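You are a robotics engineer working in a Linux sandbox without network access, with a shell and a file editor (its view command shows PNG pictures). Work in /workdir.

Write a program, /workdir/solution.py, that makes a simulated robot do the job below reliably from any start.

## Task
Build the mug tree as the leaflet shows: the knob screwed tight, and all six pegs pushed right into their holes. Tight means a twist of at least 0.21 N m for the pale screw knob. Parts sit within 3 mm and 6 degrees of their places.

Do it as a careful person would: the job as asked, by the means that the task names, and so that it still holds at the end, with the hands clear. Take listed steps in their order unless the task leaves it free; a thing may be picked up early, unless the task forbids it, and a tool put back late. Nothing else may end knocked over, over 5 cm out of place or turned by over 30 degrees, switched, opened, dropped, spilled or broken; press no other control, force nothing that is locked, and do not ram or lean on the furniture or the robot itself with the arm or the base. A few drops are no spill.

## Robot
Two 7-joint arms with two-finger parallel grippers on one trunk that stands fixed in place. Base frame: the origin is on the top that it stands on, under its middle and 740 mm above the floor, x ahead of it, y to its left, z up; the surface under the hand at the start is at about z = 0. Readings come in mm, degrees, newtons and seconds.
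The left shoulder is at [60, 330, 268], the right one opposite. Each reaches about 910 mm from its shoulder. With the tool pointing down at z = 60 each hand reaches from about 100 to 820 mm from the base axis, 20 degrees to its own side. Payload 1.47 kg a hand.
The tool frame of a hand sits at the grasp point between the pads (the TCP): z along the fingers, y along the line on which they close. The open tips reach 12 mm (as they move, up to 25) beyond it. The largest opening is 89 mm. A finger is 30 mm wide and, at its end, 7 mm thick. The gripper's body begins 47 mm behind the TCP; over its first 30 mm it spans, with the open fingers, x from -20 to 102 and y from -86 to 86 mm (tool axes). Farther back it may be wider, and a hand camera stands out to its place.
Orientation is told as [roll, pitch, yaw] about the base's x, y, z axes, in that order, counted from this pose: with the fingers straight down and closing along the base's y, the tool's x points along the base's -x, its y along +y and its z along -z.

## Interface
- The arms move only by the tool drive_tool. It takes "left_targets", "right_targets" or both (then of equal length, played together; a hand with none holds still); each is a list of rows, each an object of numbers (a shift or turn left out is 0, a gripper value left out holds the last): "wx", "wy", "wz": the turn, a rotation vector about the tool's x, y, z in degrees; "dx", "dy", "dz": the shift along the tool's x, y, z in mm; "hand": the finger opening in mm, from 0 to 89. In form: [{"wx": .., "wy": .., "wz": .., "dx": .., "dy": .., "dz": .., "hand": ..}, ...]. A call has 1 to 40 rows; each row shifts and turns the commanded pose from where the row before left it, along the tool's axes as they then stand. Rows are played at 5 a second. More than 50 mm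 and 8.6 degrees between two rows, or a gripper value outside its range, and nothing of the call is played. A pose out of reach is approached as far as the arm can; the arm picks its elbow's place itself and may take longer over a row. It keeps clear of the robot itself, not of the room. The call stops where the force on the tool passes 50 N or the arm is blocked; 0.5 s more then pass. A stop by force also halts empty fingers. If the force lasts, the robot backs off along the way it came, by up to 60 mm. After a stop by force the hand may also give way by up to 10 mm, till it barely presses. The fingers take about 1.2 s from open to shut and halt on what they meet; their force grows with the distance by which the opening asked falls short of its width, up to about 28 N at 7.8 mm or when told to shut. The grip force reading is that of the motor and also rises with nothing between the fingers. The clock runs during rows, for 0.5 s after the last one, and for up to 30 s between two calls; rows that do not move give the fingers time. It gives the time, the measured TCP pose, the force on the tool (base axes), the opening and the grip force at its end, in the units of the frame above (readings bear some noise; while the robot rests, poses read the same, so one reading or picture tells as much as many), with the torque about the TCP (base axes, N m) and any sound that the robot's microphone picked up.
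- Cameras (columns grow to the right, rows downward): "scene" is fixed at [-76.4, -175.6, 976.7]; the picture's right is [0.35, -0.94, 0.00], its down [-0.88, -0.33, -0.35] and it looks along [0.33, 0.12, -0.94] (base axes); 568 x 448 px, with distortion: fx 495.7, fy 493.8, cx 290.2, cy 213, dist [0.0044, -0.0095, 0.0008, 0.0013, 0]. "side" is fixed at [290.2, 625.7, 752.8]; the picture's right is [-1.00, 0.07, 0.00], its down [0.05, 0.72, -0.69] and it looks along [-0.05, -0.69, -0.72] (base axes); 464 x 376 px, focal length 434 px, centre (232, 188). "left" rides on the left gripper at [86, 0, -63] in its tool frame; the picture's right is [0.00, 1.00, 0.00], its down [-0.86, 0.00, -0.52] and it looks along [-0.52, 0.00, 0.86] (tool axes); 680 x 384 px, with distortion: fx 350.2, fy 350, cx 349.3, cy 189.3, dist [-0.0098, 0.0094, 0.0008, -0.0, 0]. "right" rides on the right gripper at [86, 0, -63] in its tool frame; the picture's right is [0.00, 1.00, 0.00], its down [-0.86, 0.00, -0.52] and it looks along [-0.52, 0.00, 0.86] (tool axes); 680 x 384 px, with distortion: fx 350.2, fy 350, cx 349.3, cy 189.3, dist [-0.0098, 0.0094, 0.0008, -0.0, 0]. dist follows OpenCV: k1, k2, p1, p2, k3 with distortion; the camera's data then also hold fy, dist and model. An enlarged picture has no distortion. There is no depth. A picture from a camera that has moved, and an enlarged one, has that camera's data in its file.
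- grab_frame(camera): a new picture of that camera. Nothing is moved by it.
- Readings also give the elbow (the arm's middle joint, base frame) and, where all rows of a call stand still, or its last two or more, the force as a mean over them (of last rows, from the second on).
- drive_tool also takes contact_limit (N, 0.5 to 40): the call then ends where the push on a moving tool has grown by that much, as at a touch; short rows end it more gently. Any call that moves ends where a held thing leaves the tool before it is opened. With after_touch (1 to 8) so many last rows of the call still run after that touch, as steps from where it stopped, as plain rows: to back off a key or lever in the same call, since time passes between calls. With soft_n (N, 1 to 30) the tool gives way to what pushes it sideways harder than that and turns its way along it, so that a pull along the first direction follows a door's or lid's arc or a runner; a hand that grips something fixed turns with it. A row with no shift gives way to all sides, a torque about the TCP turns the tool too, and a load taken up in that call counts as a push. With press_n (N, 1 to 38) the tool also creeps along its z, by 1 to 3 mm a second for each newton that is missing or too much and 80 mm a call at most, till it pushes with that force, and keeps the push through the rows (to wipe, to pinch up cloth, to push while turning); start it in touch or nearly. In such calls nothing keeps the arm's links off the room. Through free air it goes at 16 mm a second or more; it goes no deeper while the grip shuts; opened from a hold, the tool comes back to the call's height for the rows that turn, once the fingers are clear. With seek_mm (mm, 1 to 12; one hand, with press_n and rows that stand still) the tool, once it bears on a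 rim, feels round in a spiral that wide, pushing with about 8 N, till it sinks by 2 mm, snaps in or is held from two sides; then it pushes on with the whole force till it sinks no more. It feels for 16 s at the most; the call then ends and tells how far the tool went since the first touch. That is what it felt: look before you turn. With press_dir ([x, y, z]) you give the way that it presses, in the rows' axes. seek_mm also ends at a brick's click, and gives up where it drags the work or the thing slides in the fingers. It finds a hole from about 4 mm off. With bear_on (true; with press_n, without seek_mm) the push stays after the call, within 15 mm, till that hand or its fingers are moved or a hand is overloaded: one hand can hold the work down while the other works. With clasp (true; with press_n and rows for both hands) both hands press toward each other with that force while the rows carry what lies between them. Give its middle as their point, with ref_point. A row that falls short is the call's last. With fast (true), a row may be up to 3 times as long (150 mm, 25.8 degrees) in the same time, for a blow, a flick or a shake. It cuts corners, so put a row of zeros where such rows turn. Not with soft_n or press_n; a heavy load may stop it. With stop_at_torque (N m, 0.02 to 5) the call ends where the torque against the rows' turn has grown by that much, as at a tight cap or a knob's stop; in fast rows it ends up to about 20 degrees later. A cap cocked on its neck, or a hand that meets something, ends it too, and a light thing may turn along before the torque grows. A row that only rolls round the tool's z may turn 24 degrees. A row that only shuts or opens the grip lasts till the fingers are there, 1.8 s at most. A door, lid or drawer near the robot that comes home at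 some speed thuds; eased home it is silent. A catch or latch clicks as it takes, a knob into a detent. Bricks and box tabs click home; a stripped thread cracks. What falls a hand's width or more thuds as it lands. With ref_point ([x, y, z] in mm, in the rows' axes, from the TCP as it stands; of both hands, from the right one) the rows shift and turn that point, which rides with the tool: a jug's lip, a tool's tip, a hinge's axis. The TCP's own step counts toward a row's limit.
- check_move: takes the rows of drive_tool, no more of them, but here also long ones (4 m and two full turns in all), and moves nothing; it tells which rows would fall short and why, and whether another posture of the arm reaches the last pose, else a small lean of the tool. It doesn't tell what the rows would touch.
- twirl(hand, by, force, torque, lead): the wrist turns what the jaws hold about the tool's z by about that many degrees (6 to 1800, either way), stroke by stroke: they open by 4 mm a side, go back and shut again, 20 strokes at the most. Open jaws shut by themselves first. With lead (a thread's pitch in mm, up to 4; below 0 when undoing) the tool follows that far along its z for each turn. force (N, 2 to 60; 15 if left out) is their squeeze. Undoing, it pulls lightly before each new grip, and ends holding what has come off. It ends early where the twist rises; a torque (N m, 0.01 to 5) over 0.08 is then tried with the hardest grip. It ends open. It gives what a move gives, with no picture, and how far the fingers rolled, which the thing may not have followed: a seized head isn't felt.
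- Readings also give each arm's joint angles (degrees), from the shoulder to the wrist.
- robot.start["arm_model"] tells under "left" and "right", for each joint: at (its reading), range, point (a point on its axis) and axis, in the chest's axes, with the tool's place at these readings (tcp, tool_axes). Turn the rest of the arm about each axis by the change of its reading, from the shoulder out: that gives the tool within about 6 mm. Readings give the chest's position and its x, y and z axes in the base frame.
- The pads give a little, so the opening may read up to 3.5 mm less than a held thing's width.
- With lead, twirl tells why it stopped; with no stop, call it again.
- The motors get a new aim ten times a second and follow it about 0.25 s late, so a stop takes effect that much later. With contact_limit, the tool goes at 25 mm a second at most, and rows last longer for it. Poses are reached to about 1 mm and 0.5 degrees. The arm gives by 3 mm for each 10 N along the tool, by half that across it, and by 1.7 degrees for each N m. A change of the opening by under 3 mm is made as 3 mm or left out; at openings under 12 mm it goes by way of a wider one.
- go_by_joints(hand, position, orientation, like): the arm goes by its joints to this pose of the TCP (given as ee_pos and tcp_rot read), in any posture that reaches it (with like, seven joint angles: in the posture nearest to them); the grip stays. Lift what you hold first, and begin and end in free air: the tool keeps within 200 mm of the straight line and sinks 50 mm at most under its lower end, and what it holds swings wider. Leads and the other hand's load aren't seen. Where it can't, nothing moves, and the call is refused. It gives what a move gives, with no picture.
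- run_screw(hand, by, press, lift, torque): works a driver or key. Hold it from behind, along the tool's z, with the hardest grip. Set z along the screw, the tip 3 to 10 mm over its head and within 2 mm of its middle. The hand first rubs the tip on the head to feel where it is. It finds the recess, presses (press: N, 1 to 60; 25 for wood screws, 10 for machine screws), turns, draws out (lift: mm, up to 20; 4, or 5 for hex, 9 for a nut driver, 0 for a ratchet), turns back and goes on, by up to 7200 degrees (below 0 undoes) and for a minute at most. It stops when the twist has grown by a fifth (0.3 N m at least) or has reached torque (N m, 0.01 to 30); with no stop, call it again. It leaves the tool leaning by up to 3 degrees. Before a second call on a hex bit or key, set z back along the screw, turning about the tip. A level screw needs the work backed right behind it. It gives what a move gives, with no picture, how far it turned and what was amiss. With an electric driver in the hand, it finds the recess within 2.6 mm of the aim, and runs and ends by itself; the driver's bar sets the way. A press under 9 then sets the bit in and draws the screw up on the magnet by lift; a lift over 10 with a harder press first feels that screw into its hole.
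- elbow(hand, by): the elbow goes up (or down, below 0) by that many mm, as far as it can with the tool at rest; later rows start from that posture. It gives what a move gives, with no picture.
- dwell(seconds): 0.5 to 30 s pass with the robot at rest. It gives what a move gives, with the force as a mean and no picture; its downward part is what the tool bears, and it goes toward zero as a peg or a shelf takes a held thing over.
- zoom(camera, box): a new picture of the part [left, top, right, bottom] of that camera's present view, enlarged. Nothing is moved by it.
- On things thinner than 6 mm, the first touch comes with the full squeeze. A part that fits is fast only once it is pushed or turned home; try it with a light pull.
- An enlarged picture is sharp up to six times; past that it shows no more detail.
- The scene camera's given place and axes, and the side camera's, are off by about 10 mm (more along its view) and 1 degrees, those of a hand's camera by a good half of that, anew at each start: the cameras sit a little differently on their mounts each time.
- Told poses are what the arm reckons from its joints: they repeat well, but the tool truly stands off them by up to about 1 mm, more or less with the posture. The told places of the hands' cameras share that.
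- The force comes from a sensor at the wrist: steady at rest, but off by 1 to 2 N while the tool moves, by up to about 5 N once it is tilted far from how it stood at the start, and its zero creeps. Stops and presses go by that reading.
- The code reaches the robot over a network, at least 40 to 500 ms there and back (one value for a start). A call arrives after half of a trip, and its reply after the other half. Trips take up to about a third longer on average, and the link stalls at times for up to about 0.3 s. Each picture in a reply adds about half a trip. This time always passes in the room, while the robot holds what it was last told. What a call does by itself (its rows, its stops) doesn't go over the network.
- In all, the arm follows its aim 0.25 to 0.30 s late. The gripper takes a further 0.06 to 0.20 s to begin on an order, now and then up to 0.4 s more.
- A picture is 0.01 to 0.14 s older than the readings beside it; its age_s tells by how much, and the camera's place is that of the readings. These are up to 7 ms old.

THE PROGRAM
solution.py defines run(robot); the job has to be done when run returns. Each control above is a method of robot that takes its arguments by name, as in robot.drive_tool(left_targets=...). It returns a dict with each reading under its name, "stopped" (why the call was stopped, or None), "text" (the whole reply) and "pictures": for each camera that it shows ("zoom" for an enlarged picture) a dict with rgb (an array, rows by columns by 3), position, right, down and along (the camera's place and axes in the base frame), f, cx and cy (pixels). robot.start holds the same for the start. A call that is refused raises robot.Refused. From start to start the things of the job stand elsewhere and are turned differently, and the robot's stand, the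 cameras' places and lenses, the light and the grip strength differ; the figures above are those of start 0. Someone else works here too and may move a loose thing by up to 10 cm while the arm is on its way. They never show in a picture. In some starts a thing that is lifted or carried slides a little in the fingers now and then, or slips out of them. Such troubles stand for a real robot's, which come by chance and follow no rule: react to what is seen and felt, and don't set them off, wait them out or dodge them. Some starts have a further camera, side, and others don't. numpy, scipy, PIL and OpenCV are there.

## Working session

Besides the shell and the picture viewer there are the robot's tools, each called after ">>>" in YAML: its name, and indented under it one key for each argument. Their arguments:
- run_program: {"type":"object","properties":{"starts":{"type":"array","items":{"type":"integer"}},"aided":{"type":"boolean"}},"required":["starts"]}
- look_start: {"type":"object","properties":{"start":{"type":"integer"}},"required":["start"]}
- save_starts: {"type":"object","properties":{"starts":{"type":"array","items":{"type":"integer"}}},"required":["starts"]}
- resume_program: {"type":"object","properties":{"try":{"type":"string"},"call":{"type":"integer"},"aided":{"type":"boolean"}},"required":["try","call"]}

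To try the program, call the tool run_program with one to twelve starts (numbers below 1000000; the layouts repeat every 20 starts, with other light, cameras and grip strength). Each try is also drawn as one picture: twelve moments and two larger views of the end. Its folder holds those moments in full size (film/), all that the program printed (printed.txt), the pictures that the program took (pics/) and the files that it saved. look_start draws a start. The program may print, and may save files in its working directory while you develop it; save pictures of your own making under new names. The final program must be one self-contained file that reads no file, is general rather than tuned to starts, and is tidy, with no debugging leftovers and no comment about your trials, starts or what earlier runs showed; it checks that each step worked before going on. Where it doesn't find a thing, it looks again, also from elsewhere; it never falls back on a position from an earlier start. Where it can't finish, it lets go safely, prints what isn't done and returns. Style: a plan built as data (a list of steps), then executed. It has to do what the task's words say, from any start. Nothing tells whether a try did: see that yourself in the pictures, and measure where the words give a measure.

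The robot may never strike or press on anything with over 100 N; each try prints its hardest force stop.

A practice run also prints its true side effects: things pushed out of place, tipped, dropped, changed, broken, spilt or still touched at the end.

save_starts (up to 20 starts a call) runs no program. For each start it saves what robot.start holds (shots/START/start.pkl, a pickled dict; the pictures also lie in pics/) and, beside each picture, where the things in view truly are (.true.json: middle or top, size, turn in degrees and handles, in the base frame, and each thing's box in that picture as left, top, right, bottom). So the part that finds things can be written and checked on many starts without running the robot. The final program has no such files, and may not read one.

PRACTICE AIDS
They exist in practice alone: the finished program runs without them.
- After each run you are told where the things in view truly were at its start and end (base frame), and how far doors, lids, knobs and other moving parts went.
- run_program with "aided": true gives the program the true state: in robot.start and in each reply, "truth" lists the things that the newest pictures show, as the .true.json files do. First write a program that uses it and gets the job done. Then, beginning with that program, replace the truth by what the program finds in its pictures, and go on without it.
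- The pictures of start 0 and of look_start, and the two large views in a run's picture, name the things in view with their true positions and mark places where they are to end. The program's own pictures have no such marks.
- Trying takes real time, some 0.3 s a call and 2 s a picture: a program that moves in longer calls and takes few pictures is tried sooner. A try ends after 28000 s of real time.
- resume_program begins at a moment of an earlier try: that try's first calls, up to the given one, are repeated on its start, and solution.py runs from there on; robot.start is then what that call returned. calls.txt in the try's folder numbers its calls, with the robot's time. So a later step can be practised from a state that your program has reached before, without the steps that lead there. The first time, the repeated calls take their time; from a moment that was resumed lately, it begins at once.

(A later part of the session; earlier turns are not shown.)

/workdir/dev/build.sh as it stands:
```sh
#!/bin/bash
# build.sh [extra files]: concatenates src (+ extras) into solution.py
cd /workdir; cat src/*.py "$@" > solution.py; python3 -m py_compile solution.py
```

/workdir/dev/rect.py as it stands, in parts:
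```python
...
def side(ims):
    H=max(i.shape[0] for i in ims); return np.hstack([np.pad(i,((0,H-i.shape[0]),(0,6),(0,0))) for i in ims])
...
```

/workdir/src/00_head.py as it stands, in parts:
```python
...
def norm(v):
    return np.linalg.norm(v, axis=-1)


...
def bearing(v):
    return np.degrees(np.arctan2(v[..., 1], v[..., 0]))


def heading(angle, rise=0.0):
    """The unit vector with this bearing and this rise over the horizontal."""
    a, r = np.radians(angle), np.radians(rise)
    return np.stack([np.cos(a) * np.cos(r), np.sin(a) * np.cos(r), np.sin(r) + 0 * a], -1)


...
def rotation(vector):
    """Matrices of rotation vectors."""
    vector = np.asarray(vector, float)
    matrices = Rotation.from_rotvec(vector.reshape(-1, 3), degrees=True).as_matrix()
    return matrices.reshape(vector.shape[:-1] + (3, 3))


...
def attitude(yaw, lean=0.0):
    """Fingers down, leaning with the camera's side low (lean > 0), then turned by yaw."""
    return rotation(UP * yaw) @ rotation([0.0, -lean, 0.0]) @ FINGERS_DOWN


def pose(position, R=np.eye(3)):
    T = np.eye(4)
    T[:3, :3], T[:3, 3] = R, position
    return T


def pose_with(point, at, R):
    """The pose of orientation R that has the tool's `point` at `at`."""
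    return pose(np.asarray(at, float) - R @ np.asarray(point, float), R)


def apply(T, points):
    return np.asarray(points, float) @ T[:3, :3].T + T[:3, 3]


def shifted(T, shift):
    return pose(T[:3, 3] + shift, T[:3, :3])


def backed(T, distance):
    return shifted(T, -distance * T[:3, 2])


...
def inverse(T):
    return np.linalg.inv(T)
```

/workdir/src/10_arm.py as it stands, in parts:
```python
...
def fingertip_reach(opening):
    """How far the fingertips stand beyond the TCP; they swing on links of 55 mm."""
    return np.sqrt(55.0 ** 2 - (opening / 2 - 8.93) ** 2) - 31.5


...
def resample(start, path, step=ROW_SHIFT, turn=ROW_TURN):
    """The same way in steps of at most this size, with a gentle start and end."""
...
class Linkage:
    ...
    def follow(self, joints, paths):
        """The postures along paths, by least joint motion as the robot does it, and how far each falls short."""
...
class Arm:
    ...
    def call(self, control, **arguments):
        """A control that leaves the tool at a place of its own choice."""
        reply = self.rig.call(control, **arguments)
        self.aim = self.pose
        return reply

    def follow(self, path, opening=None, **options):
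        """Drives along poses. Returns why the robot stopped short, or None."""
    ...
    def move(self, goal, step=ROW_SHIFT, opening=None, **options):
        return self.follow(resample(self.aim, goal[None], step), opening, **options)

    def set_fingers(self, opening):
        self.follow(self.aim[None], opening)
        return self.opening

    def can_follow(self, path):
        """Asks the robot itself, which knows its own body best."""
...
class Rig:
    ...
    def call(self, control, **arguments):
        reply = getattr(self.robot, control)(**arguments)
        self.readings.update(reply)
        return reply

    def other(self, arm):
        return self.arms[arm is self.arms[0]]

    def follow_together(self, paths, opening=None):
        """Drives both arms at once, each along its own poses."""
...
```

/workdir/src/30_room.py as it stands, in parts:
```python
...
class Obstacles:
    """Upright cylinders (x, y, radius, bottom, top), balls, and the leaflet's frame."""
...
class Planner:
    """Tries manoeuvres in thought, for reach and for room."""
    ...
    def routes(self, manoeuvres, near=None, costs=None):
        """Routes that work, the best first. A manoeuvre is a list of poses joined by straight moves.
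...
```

```bash
cd /workdir; cat > dev/x_common.py <<'E'


import pickle, time
np.set_printoptions(suppress=True,linewidth=200,precision=1)
class Load:
    def __init__(s,b): s.b=np.array(b,float)
    def balls(s): return s.b
class X:
    def __init__(s,robot):
        s.rig=Rig(robot); s.L,s.R=s.rig.arms; s.robot=robot; s.t0=time.time(); s.truth={}; s.note(robot.start)
    def note(s,r):
        if r.get('truth'): s.last_truth=r['truth']
    def things(s,name=None):
        s.note(s.robot.grab_frame(camera='scene'))
        return [t for t in s.last_truth if name is None or name in t['name']]
    def show(s,*names):
        T=s.things(); print('   TRUE',[(t['name'].split()[-1],t['centre'],t['yaw'],t['tilt']) for t in T if any(n in t['name'] for n in names)])
    def shot(s,arm,name,P=None,size=80):
        cam=arm if isinstance(arm,str) else arm.side
        if P is None: r=s.robot.grab_frame(camera=cam)
        else:
            if isinstance(arm,str): p=s.robot.start['pictures'][cam]; C=pose(p['position'],np.c_[p['right'],p['down'],p['along']]); f,c,(H,W)=p['f'],[p['cx'],p['cy']],p['rgb'].shape[:2]
            else: C=arm.pose@pose(CAMERA_PLACE,CAMERA_AXES); f,c,H,W=350,[349,189],384,680
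            v=apply(inverse(C),P); uv=v[:2]/v[2]*f+c; hh=max(H/12,f*size/v[2]/2)
            box=[max(0,uv[0]-hh*W/H),max(0,uv[1]-hh),min(W,uv[0]+hh*W/H),min(H,uv[1]+hh)]
            if box[2]-box[0]<10 or box[3]-box[1]<10: print('skip',name); return
            r=s.robot.zoom(camera=cam,box=[int(v) for v in box])
        pic=list(r['pictures'].values())[0]; pic['state']={k:v for k,v in s.rig.readings.items() if k.startswith(('left_','right_'))}; pic['truth']=r.get('truth'); pic['cam']=cam
        pickle.dump(pic,open(name+'.pkl','wb'))
    def log(s,what,arm,extra=''):
        r=s.rig.readings; print(f"{r['clock']:.0f}s {what}: {arm.side[0]} p{arm.pose[:3,3]} err{arm.pose[:3,3]-arm.aim[:3,3]} F{arm.force} T{r[arm.side+'_ft_torque']} o{arm.opening} g{r[arm.side+'_gripper_force']} stop={r['stopped']}",extra,[l for l in r['text'].split('\n') if not l.startswith(('left_','right_','chest','clock','left joints','right joints'))])
    def obstacles(s,T,arm,skip=()):
        o=Obstacles([TRUNK],[tuple(b) for b in s.rig.other(arm).balls()])
        for t in T:
            c=t['centre']; n=t['name']
            if any(norm(np.array(c[:2])-k[:2])<5 for k in skip): continue
            if 'leaflet' in n: o.leaflet=pose([c[0],c[1],0],rotation(UP*(t['yaw']+90)))@pose([-96.5,0,0])
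            elif 'foot' in n: o.cylinders+=[(c[0],c[1],80,0,22),(c[0],c[1],24,0,98),(c[0],c[1],4,0,281)]
            elif 'block' in n: o.cylinders+=[(*(np.array(c)+k*26*heading(t['yaw']))[:2],65,0,28) for k in(-1,1)]
            else: o.cylinders.append((c[0],c[1],t['size'][0]/2 if not t['tilt'] else 24,*t['foot_top_z']))
        return o
    def go(s,arm,T,mans,skip=(),opening=None,costs=None):
        t=time.time(); R=Planner(arm,s.obstacles(T,arm),opening,arm.load).routes(mans,s.obstacles(T,arm,skip),costs)
        print('  routes',len(R),'%.1fs'%(time.time()-t),[(r.choice,round(r.cost,1)) for r in R[:3]])
        for r in R[:5]:
            if arm.can_follow(np.concatenate([r.path,r.work])): break
            print('  refused',r.choice)
        arm.follow(resample(arm.aim,r.path),opening); s.log('arrived',arm,arm.joints); return mans[r.choice]
E
cat > dev/x1.py <<'E'
def run(robot):
    x=X(robot); L,R=x.L,x.R
    T=x.things()
    for i,(a,b) in enumerate([((300,330,90,-15),(300,130,90,-15)),((300,130,90,-15),(300,330,90,-15)),((350,230,165,-10),(350,230,165,-10))]):
        paths=[]
        for arm,s,(px,py,yaw,lean) in ((L,1,a),(R,-1,b)):
            up=shifted(arm.aim,UP*max(0,350-arm.aim[2,3]))
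            paths.append(resample(arm.aim,np.concatenate([up[None],arc(up,pose([px,s*py,370],attitude(s*yaw,lean)),arm.linkage.shoulder,False,20)])))
        print(x.rig.follow_together(paths)); x.log('survey',L,L.joints); x.log('survey',R,R.joints)
        x.shot(L,f'sv{i}L'); x.shot(R,f'sv{i}R')
    for c in ('scene','side'): x.shot(c,'hand_'+c,L.pose[:3,3]+[0,0,110],420)
    x.go(R,T,[[pose([250,-480,330],attitude(-100))]*2])
    foot=[t for t in T if 'foot' in t['name']][0]['centre']; hubs=sorted([t for t in T if 'hub' in t['name']],key=lambda t:-t['centre'][1])
    seat=98
    for name,t,lean,h,w in (('hub1',hubs[0],35,50,58),('spacer',[t for t in T if 'spacer' in t['name']][0],35,52,36),('hub2',hubs[1],0,50,58),('collar',[t for t in T if 'collar' in t['name']][0],0,20,37)):
        c=np.array([*t['centre'][:2],0.]); tip=fingertip_reach(w)
        pt,z=([0,0,tip-11],28) if lean else ([0,0,tip],max(3,h-30))
        G=[pose_with(pt,c+UP*z,attitude(yaw,lean)) for yaw in range(0,360,15)]
        m=x.go(L,T,[[backed(g,75),g,shifted(g,UP*40)] for g in G],[c],w+24)
        x.shot(L,name+'_hover'); x.shot(L,name+'_hoverz',c+UP*h/2,100)
        L.move(m[1],contact_limit=6); x.log('down',L); L.set_fingers(0); x.log('shut',L)
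        inhand=inverse(L.pose)@pose(c); L.move(shifted(L.aim,UP*60)); x.log('lifted',L); x.shot(L,name+'_held')
        L.load=Load([(*apply(inhand,UP*h/2),w/2+3)]); T=[u for u in T if u is not t]
        f=np.array([*foot[:2],0.]); yaws=range(0,360,15)
        if name=='hub2': base=hub1yaw+60-t['yaw']; yaws=[base+k*120 for k in range(3)]
        P=[pose(f+UP*311,rotation(UP*y))@inverse(inhand) for y in yaws]
        m=x.go(L,T,[[p,shifted(p,UP*(seat-311))] for p in P],[f])
        if name=='hub1': hub1yaw=t['yaw']+bearing((m[0]@inhand)[:3,0])
        x.shot(L,name+'_over'); x.shot(L,name+'_overz',f+UP*290,80)
        L.move(shifted(m[0],-UP*24)); x.log('near',L); x.shot(L,name+'_near')
        st=L.move(shifted(m[0],-UP*50),contact_limit=4); x.log('enter',L,(L.pose@inhand)[:3,3])
        if st and (L.pose@inhand)[2,3]>275:
            d=L.aim[:3,:3].T@-UP
            L.call('drive_tool',left_targets=[dict(dx=0)]*2,press_n=5,seek_mm=4,press_dir=[float(v) for v in d]); x.log('seek',L,(L.pose@inhand)[:3,3])
        L.move(shifted(L.aim,UP*(seat-4-(L.aim@inhand)[2,3])),contact_limit=8); x.log('seat',L,(L.pose@inhand)[:3,3])
        L.set_fingers(w+20); L.load=None; L.move(backed(L.aim,70)); x.shot(L,name+'_done'); x.show('foot','hub','spacer','collar')
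        T.append(dict(name=name,centre=[*foot[:2],0],size=[w],tilt=0,foot_top_z=[seat,seat+h])); seat+=h
E
dev/build.sh dev/x_common.py dev/x1.py
```

```text
(no output)
```

>>> run_program:
  starts: [1]
  aided: true

```text
start 1: the program crashed; ended at 75 s after 54 calls; force stops 0; side effects: none; picture: runs/006_start1/film.png
truly, at the start (base frame, mm): mug tree foot middle [354.0, -30.0, 141.0], turned 1.0 degrees; pale peg hub middle [143.0, 4.0, 25.0], turned 130.0 degrees; dark mug peg middle [405.0, -249.0, 56.0], turned 53.0 degrees; dark mug peg middle [376.0, -287.0, 56.0], turned 53.0 degrees; dark mug peg middle [347.0, -325.0, 56.0], turned 53.0 degrees; pale peg hub middle [390.0, 203.0, 25.0], turned -22.0 degrees; dark mug peg middle [443.0, -278.0, 56.0], turned 53.0 degrees; dark mug peg middle [414.0, -316.0, 56.0], turned 53.0 degrees; dark mug peg middle [385.0, -354.0, 56.0], turned 53.0 degrees; long red spacer middle [450.0, 296.0, 26.0], turned -23.0 degrees; short red collar middle [322.0, 92.0, 10.0], turned -135.0 degrees; pale screw knob middle [402.0, -168.0, 24.0], turned 110.0 degrees; peg block middle [395.0, -301.0, 14.0], turned -127.0 degrees; mug tree leaflet middle [659.0, 162.0, 133.0], turned -82.0 degrees
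truly, at the end (base frame, mm): mug tree foot middle [354.0, -30.0, 141.0], turned 1.0 degrees; pale peg hub middle [143.0, 4.0, 25.0], turned 130.0 degrees; dark mug peg middle [405.0, -249.0, 56.0], turned 53.0 degrees; dark mug peg middle [376.0, -287.0, 56.0], turned 53.0 degrees; dark mug peg middle [347.0, -325.0, 56.0], turned 53.0 degrees; pale peg hub middle [354.0, -30.0, 123.0], turned 23.0 degrees; dark mug peg middle [443.0, -278.0, 56.0], turned 53.0 degrees; dark mug peg middle [414.0, -316.0, 56.0], turned 53.0 degrees; dark mug peg middle [385.0, -354.0, 56.0], turned 53.0 degrees; long red spacer middle [354.0, -30.0, 174.0], turned 37.0 degrees; short red collar middle [322.0, 92.0, 10.0], turned -135.0 degrees; pale screw knob middle [402.0, -168.0, 24.0], turned 110.0 degrees; mug tree leaflet middle [659.0, 162.0, 133.0], turned -82.0 degrees; peg block middle [395.0, -301.0, 14.0], turned -127.0 degrees
, 4.0, 25.0], 130.0, 0), ('hub', [354.0, -30.0, 123.0], 23.0, 0), ('spacer', [450.0, 296.0, 26.0], -23.0, 0), ('collar', [322.0, 92.0, 10.0], -135.0, 0)]
  routes 52 0.4s [(8, 1.5), (7, 1.9), (17, 1.9)]
50s arrived: l p[474.1 253.6  99.1] err[-0.8  0.7  0. ] F[ 0.6  0.  -0.1] T[0.02, 0.06, 0.05] o60.1 g0.1 stop=None [  3.3  23.2  20.2 111.2 -27.8  78.9 -22.6] []
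54s down: l p[452.9 290.4  37.2] err[-0.5  0.2 -0.4] F[ 0.6  0.  -0.1] T[0.02, 0.07, 0.05] o59.5 g0.0 stop=None  []
56s shut: l p[453.1 290.   37.6] err[-0.3 -0.2 -0. ] F[ 0.5 -0.2  0.1] T[0.03, 0.08, 0.06] o35.2 g28.3 stop=None  []
58s lifted: l p[452.1 289.7  97.6] err[-1.3 -0.5 -0. ] F[ 0.4  0.1 -0.6] T[0.0, 0.07, 0.03] o35.2 g27.3 stop=None  []
  routes 86 0.3s [(4, 1.9), (3, 1.9), (2, 1.9)]
61s arrived: l p[360.9 -30.5 348.9] err[ 0.2 -0.2  0.3] F[ 0.2  0.7 -0.4] T[-0.08, 0.03, 0.07] o35.2 g27.7 stop=None [ 21.2  22.7  23.   71.6  16.5 112.2  47.6] []
63s near: l p[360.4 -29.8 324.1] err[-0.3  0.5 -0.5] F[ 0.4  0.1 -0.7] T[0.0, 0.06, 0.02] o35.2 g27.8 stop=None  []
65s enter: l p[360.2 -29.8 298.6] err[-0.5  0.5  0. ] F[ 0.2  0.6 -0.4] T[-0.07, 0.03, 0.06] o35.2 g27.8 stop=None [353.5 -29.5 261. ] []
71s seat: l p[360.1 -30.1 185.3] err[0. 0. 0.] F[-0.1  0.9  0.7] T[-0.04, 0.06, 0.05] o35.2 g28.2 stop=stopped in row 5 (left hand): the force on the tool changed by as much as was asked; the commanded pose now lies on the row's line, as far along as the tool got [353.3 -29.7 147.7] ["stopped in row 5 (left hand): the force on the tool changed by as much as was asked; the commanded pose now lies on the row's line, as far along as the tool got"]
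   TRUE [('foot', [354.0, -30.0, 141.0], 1.0, 0), ('hub', [143.0, 4.0, 25.0], 130.0, 0), ('hub', [354.0, -30.0, 123.0], 23.0, 0), ('spacer', [354.0, -30.0, 174.0], 37.0, 0), ('collar', [322.0, 92.0, 10.0], -135.0, 0)]
  routes 0 0.2s []
Traceback (most recent call last):
  File "solution.py", line 532, in run
    m=x.go(L,T,[[backed(g,75),g,shifted(g,UP*40)] for g in G],[c],w+24)
  File "solution.py", line 513, in go
    arm.follow(resample(arm.aim,r.path),opening); s.log('arrived',arm,arm.joints); return mans[r.choice]
                                ^
UnboundLocalError: cannot access local variable 'r' where it is not associated with a value
```

```bash
cd /workdir && ls -la . src dev runs && wc -l src/*.py dev/*.py
```

```text
.:
total 68
drwxr-xr-x  9 agent agent  4096 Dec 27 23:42 .
drwxr-xr-x 22 root  root   4096 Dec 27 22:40 ..
drwxr-xr-x  2 agent agent  4096 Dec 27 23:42 __pycache__
drwxr-xr-x  2 agent agent  4096 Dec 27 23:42 dev
drwxr-xr-x  2 agent agent  4096 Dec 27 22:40 pics
drwxr-xr-x  7 agent agent  4096 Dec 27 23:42 runs
drwxr-xr-x 22 agent agent  4096 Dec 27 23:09 shots
-rw-r--r--  1 agent agent 26530 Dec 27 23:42 solution.py
drwxr-xr-x  2 agent agent  4096 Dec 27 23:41 src
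drwxr-xr-x  3 agent agent  4096 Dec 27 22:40 start0

dev:
total 10380
drwxr-xr-x 2 agent agent    4096 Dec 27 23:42 .
drwxr-xr-x 9 agent agent    4096 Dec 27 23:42 ..
-rw-r--r-- 1 agent agent 1289487 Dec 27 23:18 a.png
-rw-r--r-- 1 agent agent 2110727 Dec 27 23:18 b.png
-rw-r--r-- 1 agent agent    2106 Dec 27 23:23 ba0.py
-rw-r--r-- 1 agent agent    2012 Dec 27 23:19 base.py
-rwxr-xr-x 1 agent agent     163 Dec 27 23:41 build.sh
-rw-r--r-- 1 agent agent    1545 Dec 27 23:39 col.py
-rw-r--r-- 1 agent agent    3744 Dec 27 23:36 fcal.py
-rw-r--r-- 1 agent agent    2239 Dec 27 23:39 kin.py
-rw-r--r-- 1 agent agent 1439258 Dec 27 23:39 m.png
-rw-r--r-- 1 agent agent     857 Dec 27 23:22 mont.py
-rw-r--r-- 1 agent agent    1684 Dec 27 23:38 rect.py
-rw-r--r-- 1 agent agent 2846141 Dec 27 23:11 scenes0.png
-rw-r--r-- 1 agent agent 2842795 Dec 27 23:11 scenes1.png
-rw-r--r-- 1 agent agent     867 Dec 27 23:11 summ.py
-rw-r--r-- 1 agent agent   26950 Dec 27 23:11 summ.txt
-rw-r--r-- 1 agent agent    4302 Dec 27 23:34 tcal.py
-rw-r--r-- 1 agent agent    2953 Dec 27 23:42 x1.py
-rw-r--r-- 1 agent agent    3302 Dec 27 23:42 x_common.py

runs:
total 28
drwxr-xr-x 7 agent agent 4096 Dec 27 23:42 .
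drwxr-xr-x 9 agent agent 4096 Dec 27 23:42 ..
drwxr-xr-x 4 agent agent 4096 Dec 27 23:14 002_start0
drwxr-xr-x 4 agent agent 4096 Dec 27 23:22 003_start0
drwxr-xr-x 4 agent agent 4096 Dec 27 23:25 004_start0
drwxr-xr-x 4 agent agent 4096 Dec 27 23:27 005_start0
drwxr-xr-x 4 agent agent 4096 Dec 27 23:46 006_start1

src:
total 32
drwxr-xr-x 2 agent agent  4096 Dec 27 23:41 .
drwxr-xr-x 9 agent agent  4096 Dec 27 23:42 ..
-rw-r--r-- 1 agent agent  2850 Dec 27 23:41 00_head.py
-rw-r--r-- 1 agent agent 10133 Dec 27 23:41 10_arm.py
-rw-r--r-- 1 agent agent  7292 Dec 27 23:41 30_room.py
  107 src/00_head.py
  225 src/10_arm.py
  133 src/30_room.py
   39 dev/ba0.py
   40 dev/base.py
   25 dev/col.py
   60 dev/fcal.py
   36 dev/kin.py
   16 dev/mont.py
   21 dev/rect.py
   13 dev/summ.py
   71 dev/tcal.py
   37 dev/x1.py
   48 dev/x_common.py
  871 total
```

```bash
cd /workdir && cat src/00_head.py src/10_arm.py
```

```text
"""Builds the mug tree: hub, spacer, hub, collar and knob on the rod, then six pegs.

Lengths are in mm, angles in degrees, poses are 4 x 4 matrices in the base frame.
"""
import itertools
from dataclasses import dataclass, field

import cv2
import numpy as np
from scipy.optimize import least_squares, minimize
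from scipy.spatial.transform import Rotation


class Trouble(Exception):
    """A step did not go as planned."""


# ---------------------------------------------------------------- geometry

UP = np.array([0.0, 0.0, 1.0])
FINGERS_DOWN = np.diag([-1.0, 1.0, -1.0])


def norm(v):
    return np.linalg.norm(v, axis=-1)


def unit(v):
    v = np.asarray(v, float)
    return v / (norm(v)[..., None] + 1e-12)


def wrap(angle, period=360.0):
    return (angle + period / 2) % period - period / 2


def bearing(v):
    return np.degrees(np.arctan2(v[..., 1], v[..., 0]))


def heading(angle, rise=0.0):
    """The unit vector with this bearing and this rise over the horizontal."""
    a, r = np.radians(angle), np.radians(rise)
    return np.stack([np.cos(a) * np.cos(r), np.sin(a) * np.cos(r), np.sin(r) + 0 * a], -1)


def angle_between(a, b):
    return np.degrees(np.arccos(np.clip(np.sum(unit(a) * unit(b), -1), -1, 1)))


def rotation(vector):
    """Matrices of rotation vectors."""
    vector = np.asarray(vector, float)
    matrices = Rotation.from_rotvec(vector.reshape(-1, 3), degrees=True).as_matrix()
    return matrices.reshape(vector.shape[:-1] + (3, 3))


def rotation_vector(R):
    return Rotation.from_matrix(R.reshape(-1, 3, 3)).as_rotvec(degrees=True).reshape(R.shape[:-2] + (3,))


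def swing(a, b):
    """The least rotation that takes direction a to direction b."""
    return rotation(unit(np.cross(a, b) + 1e-9 * across(a)) * angle_between(a, b))


def across(v):
    """A unit vector at right angles to v, level where that is defined."""
    side = np.cross(UP, unit(v))
    return unit(side) if norm(side) > 1e-3 else np.array([0.0, 1.0, 0.0])


def attitude(yaw, lean=0.0):
    """Fingers down, leaning with the camera's side low (lean > 0), then turned by yaw."""
    return rotation(UP * yaw) @ rotation([0.0, -lean, 0.0]) @ FINGERS_DOWN


def pose(position, R=np.eye(3)):
    T = np.eye(4)
    T[:3, :3], T[:3, 3] = R, position
    return T


def pose_with(point, at, R):
    """The pose of orientation R that has the tool's `point` at `at`."""
    return pose(np.asarray(at, float) - R @ np.asarray(point, float), R)


def apply(T, points):
    return np.asarray(points, float) @ T[:3, :3].T + T[:3, 3]


def shifted(T, shift):
    return pose(T[:3, 3] + shift, T[:3, :3])


def backed(T, distance):
    return shifted(T, -distance * T[:3, 2])


def turned(R, centre):
    """The motion that rotates by R about a point."""
    return pose(centre - R @ centre, R)


def inverse(T):
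    return np.linalg.inv(T)


# ---------------------------------------------------------------- arms

ROW_SHIFT, ROW_TURN, ROWS_A_CALL = 45.0, 8.0, 40
WIDE_OPEN = 89.0
CAMERA_PLACE = np.array([86.0, 0.0, -63.0])
CAMERA_AXES = rotation([0.0, -31.218, 0.0]) @ rotation(UP * 90)


def fingertip_reach(opening):
    """How far the fingertips stand beyond the TCP; they swing on links of 55 mm."""
    return np.sqrt(55.0 ** 2 - (opening / 2 - 8.93) ** 2) - 31.5


def hand_balls(opening):
    """Balls (x, y, z, radius in the tool frame) that cover a hand."""
    half, tip = opening / 2, fingertip_reach(opening)
    balls = [(86, 0, -63, 24), (52, 0, -78, 14), (0, 0, -68, 21), (0, 0, -140, 44), (0, 0, -185, 48), (0, 0, -245, 58)]
    for s in (-1, 1):
        balls += [(x, s * (half + 3.5), tip - 4, 4.5) for x in (-11, 0, 11)]
        balls += [(x, s * (half + 6), tip - 21, 8) for x in (-7, 7)]
        balls += [(0, s * (half + 12), tip - 40, 15), (0, s * (half + 25), tip - 60, 17),
                  (0, s * 32, -68, 21), (0, s * 18, -103, 37)]
    return np.array(balls, float)


def line(start, goal, count):
    """Poses along the straight way from start to goal, without the start."""
    s = np.arange(1, count + 1)[:, None] / count
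    path = np.tile(np.eye(4), (count, 1, 1))
    path[:, :3, 3] = start[:3, 3] + s * (goal[:3, 3] - start[:3, 3])
    path[:, :3, :3] = rotation(s * rotation_vector(goal[:3, :3] @ start[:3, :3].T)) @ start[:3, :3]
    return path


def lengths(start, path):
    """The shift and the turn of each step of a path."""
    before = np.concatenate([start[None], path[:-1]])
    turn = rotation_vector(path[:, :3, :3] @ before[:, :3, :3].transpose(0, 2, 1))
    return norm(path[:, :3, 3] - before[:, :3, 3]), norm(turn)


def resample(start, path, step=ROW_SHIFT, turn=ROW_TURN):
    """The same way in steps of at most this size, with a gentle start and end."""
    shifts, turns = lengths(start, path)
    run = np.r_[0, np.cumsum(np.maximum(shifts / step, turns / turn) + 1e-9)]
    ease = min(0.3, run[-1] / 2) if run[-1] * step > 30 else 0.0
    marks = np.linspace(ease, run[-1] - ease, int(np.ceil(run[-1] - 2 * ease)) + 1)
    marks = np.r_[marks, run[-1]] if ease else marks[1:]
    poses = np.concatenate([start[None], path])
    index = np.clip(np.searchsorted(run, marks) - 1, 0, len(path) - 1)
    s = ((marks - run[index]) / (run[index + 1] - run[index]))[:, None]
    a, b = poses[index], poses[index + 1]
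    out = a.copy()
    out[:, :3, 3] += s * (b[:, :3, 3] - a[:, :3, 3])
    out[:, :3, :3] = rotation(s * rotation_vector(b[:, :3, :3] @ a[:, :3, :3].transpose(0, 2, 1))) @ a[:, :3, :3]
    return out


def rows_for(start, path, opening=None):
    """A path as rows of drive_tool."""
    rows = []
    for before, after in zip([start, *path], path):
        step = inverse(before) @ after
        values = np.r_[step[:3, 3], rotation_vector(step[:3, :3])]
        rows.append({key: round(float(v), 4) for key, v in zip(("dx", "dy", "dz", "wx", "wy", "wz"), values)})
        if opening is not None:
            rows[-1]["hand"] = float(opening)
    return rows


class Linkage:
    """The joints of one arm. Works on many postures at once."""

    def __init__(self, start, side):
        model = start["arm_model"][side]
        chest = pose(start["chest position"], np.array(start["chest axes"]).T)
        self.zero = np.array(model["at"])
        self.low, self.high = np.array(model["range"]).T
        self.points = apply(chest, model["point"])
        self.axes = unit(np.array(model["axis"]) @ chest[:3, :3].T)
        self.tool = chest @ pose(model["tcp"], np.array(model["tool_axes"]).T)
        self.shoulder = self.points[1]
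        self.skew = np.cross(np.eye(3), self.axes[:, None])

    def forward(self, joints):
        """The tool's poses, and a point on each joint's axis and its direction."""
        angle = np.radians(joints - self.zero)[..., None, None]
        turns = np.eye(3) + np.sin(angle) * self.skew + (1 - np.cos(angle)) * (self.skew @ self.skew)
        R, t = np.tile(np.eye(3), (len(joints), 1, 1)), np.zeros((len(joints), 3))
        points, axes = np.empty((2, len(joints), 7, 3))
        for i in range(7):
            points[:, i], axes[:, i] = R @ self.points[i] + t, R @ self.axes[i]
            R = R @ turns[:, i]
            t = points[:, i] - R @ self.points[i]
        T = np.tile(np.eye(4), (len(joints), 1, 1))
        T[:, :3, :3], T[:, :3, 3] = R @ self.tool[:3, :3], R @ self.tool[:3, 3] + t
        return T, points, axes

    def follow(self, joints, paths):
        """The postures along paths, by least joint motion as the robot does it, and how far each falls short."""
        joints = np.broadcast_to(joints, (len(paths), 7)).astype(float)
        postures, short = [], []
        for goal in paths.transpose(1, 0, 2, 3):
            for _ in range(3):
                T, points, axes = self.forward(joints)
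                turn = np.radians(rotation_vector(goal[:, :3, :3] @ T[:, :3, :3].transpose(0, 2, 1)))
                error = np.c_[(goal[:, :3, 3] - T[:, :3, 3]) / 300, turn]
                J = np.concatenate([np.cross(axes, T[:, None, :3, 3] - points) / 300, axes], -1)
                step = J @ np.linalg.solve(J.transpose(0, 2, 1) @ J + 1e-4 * np.eye(6), error[..., None])
                joints = np.clip(joints + np.clip(np.degrees(step[..., 0]), -25, 25), self.low, self.high)
            postures.append(joints)
            short.append(300 * norm(error))
        return np.stack(postures, 1), np.stack(short, 1)

    def balls(self, joints):
        """Balls that cover the wrist, the forearm and (the last four) the upper arm."""
        _, points, axes = self.forward(joints)
        wrist, elbow = points[:, 5], points[:, 3]
        back = axes[:, 4] * np.sign(np.sum(axes[:, 4] * (elbow - wrist), -1))[:, None]
        centres = [wrist + back * d for d in (0, 70, 140, 210, 280)]
        centres += [self.shoulder + (elbow - self.shoulder) * s for s in (1.0, 0.66, 0.33, 0.0)]
        radii = np.broadcast_to([64, 60, 56, 54, 58, 72, 62, 66, 72], (len(joints), 9))
        return np.concatenate([np.stack(centres, 1), radii[..., None]], -1)


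class Arm:
    """One arm: its readings, the pose it was last told to take, and its moves."""

    def __init__(self, rig, side):
        self.rig, self.side = rig, side
        self.linkage = Linkage(rig.robot.start, side)
        self.aim = self.pose
        self.load = None

    def reading(self, name):
        return np.array(self.rig.readings[f"{self.side}_{name}"], float)

    @property
    def pose(self):
        R = Rotation.from_euler("xyz", self.reading("tcp_rot"), degrees=True).as_matrix()
        return pose(self.reading("ee_pos"), R @ FINGERS_DOWN)

    @property
    def joints(self):
        return self.reading("joint angles")

    @property
    def opening(self):
        return float(self.reading("opening"))

    @property
    def force(self):
        return self.reading("contact_force")

    def balls(self):
        """Balls that cover the arm, the hand and its load as they stand."""
        hand = np.concatenate([hand_balls(self.opening)] + ([self.load.balls()] if self.load else []))
        return np.r_[np.c_[apply(self.pose, hand[:, :3]), hand[:, 3]], self.linkage.balls(self.joints[None])[0]]

    def call(self, control, **arguments):
        """A control that leaves the tool at a place of its own choice."""
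        reply = self.rig.call(control, **arguments)
        self.aim = self.pose
        return reply

    def follow(self, path, opening=None, **options):
        """Drives along poses. Returns why the robot stopped short, or None."""
        for first in range(0, len(path), ROWS_A_CALL):
            part = path[first:first + ROWS_A_CALL]
            reply = self.rig.call("drive_tool", **{f"{self.side}_targets": rows_for(self.aim, part, opening)}, **options)
            shift, turn = lengths(self.pose, part[-1:])
            on_course = shift[0] < 3 and turn[0] < 1.5 and not reply["stopped"]
            self.aim = part[-1] if on_course else self.pose
            if reply["stopped"]:
                return reply["stopped"]
        return None

    def move(self, goal, step=ROW_SHIFT, opening=None, **options):
        return self.follow(resample(self.aim, goal[None], step), opening, **options)

    def set_fingers(self, opening):
        self.follow(self.aim[None], opening)
        return self.opening

    def can_follow(self, path):
        """Asks the robot itself, which knows its own body best."""
        rows = rows_for(self.aim, resample(self.aim, path, 150, 25)[:ROWS_A_CALL])
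        try:
            return "would fall short" not in self.rig.robot.check_move(**{f"{self.side}_targets": rows})["text"]
        except self.rig.robot.Refused:
            return True


class Rig:
    """The robot with its newest readings."""

    def __init__(self, robot):
        self.robot = robot
        self.readings = dict(robot.start)
        self.arms = [Arm(self, side) for side in ("left", "right")]

    def call(self, control, **arguments):
        reply = getattr(self.robot, control)(**arguments)
        self.readings.update(reply)
        return reply

    def other(self, arm):
        return self.arms[arm is self.arms[0]]

    def follow_together(self, paths, opening=None):
        """Drives both arms at once, each along its own poses."""
        count = max(len(path) for path in paths)
        paths = [np.concatenate([path] + [path[-1:]] * (count - len(path))) for path in paths]
        for first in range(0, count, ROWS_A_CALL):
            parts = [path[first:first + ROWS_A_CALL] for path in paths]
            reply = self.call("drive_tool", **{f"{arm.side}_targets": rows_for(arm.aim, part, opening)
                                               for arm, part in zip(self.arms, parts)})
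            for arm, part in zip(self.arms, parts):
                on_course = norm(arm.pose[:3, 3] - part[-1][:3, 3]) < 3 and not reply["stopped"]
                arm.aim = part[-1] if on_course else arm.pose
            if reply["stopped"]:
                return reply["stopped"]
        return None
```

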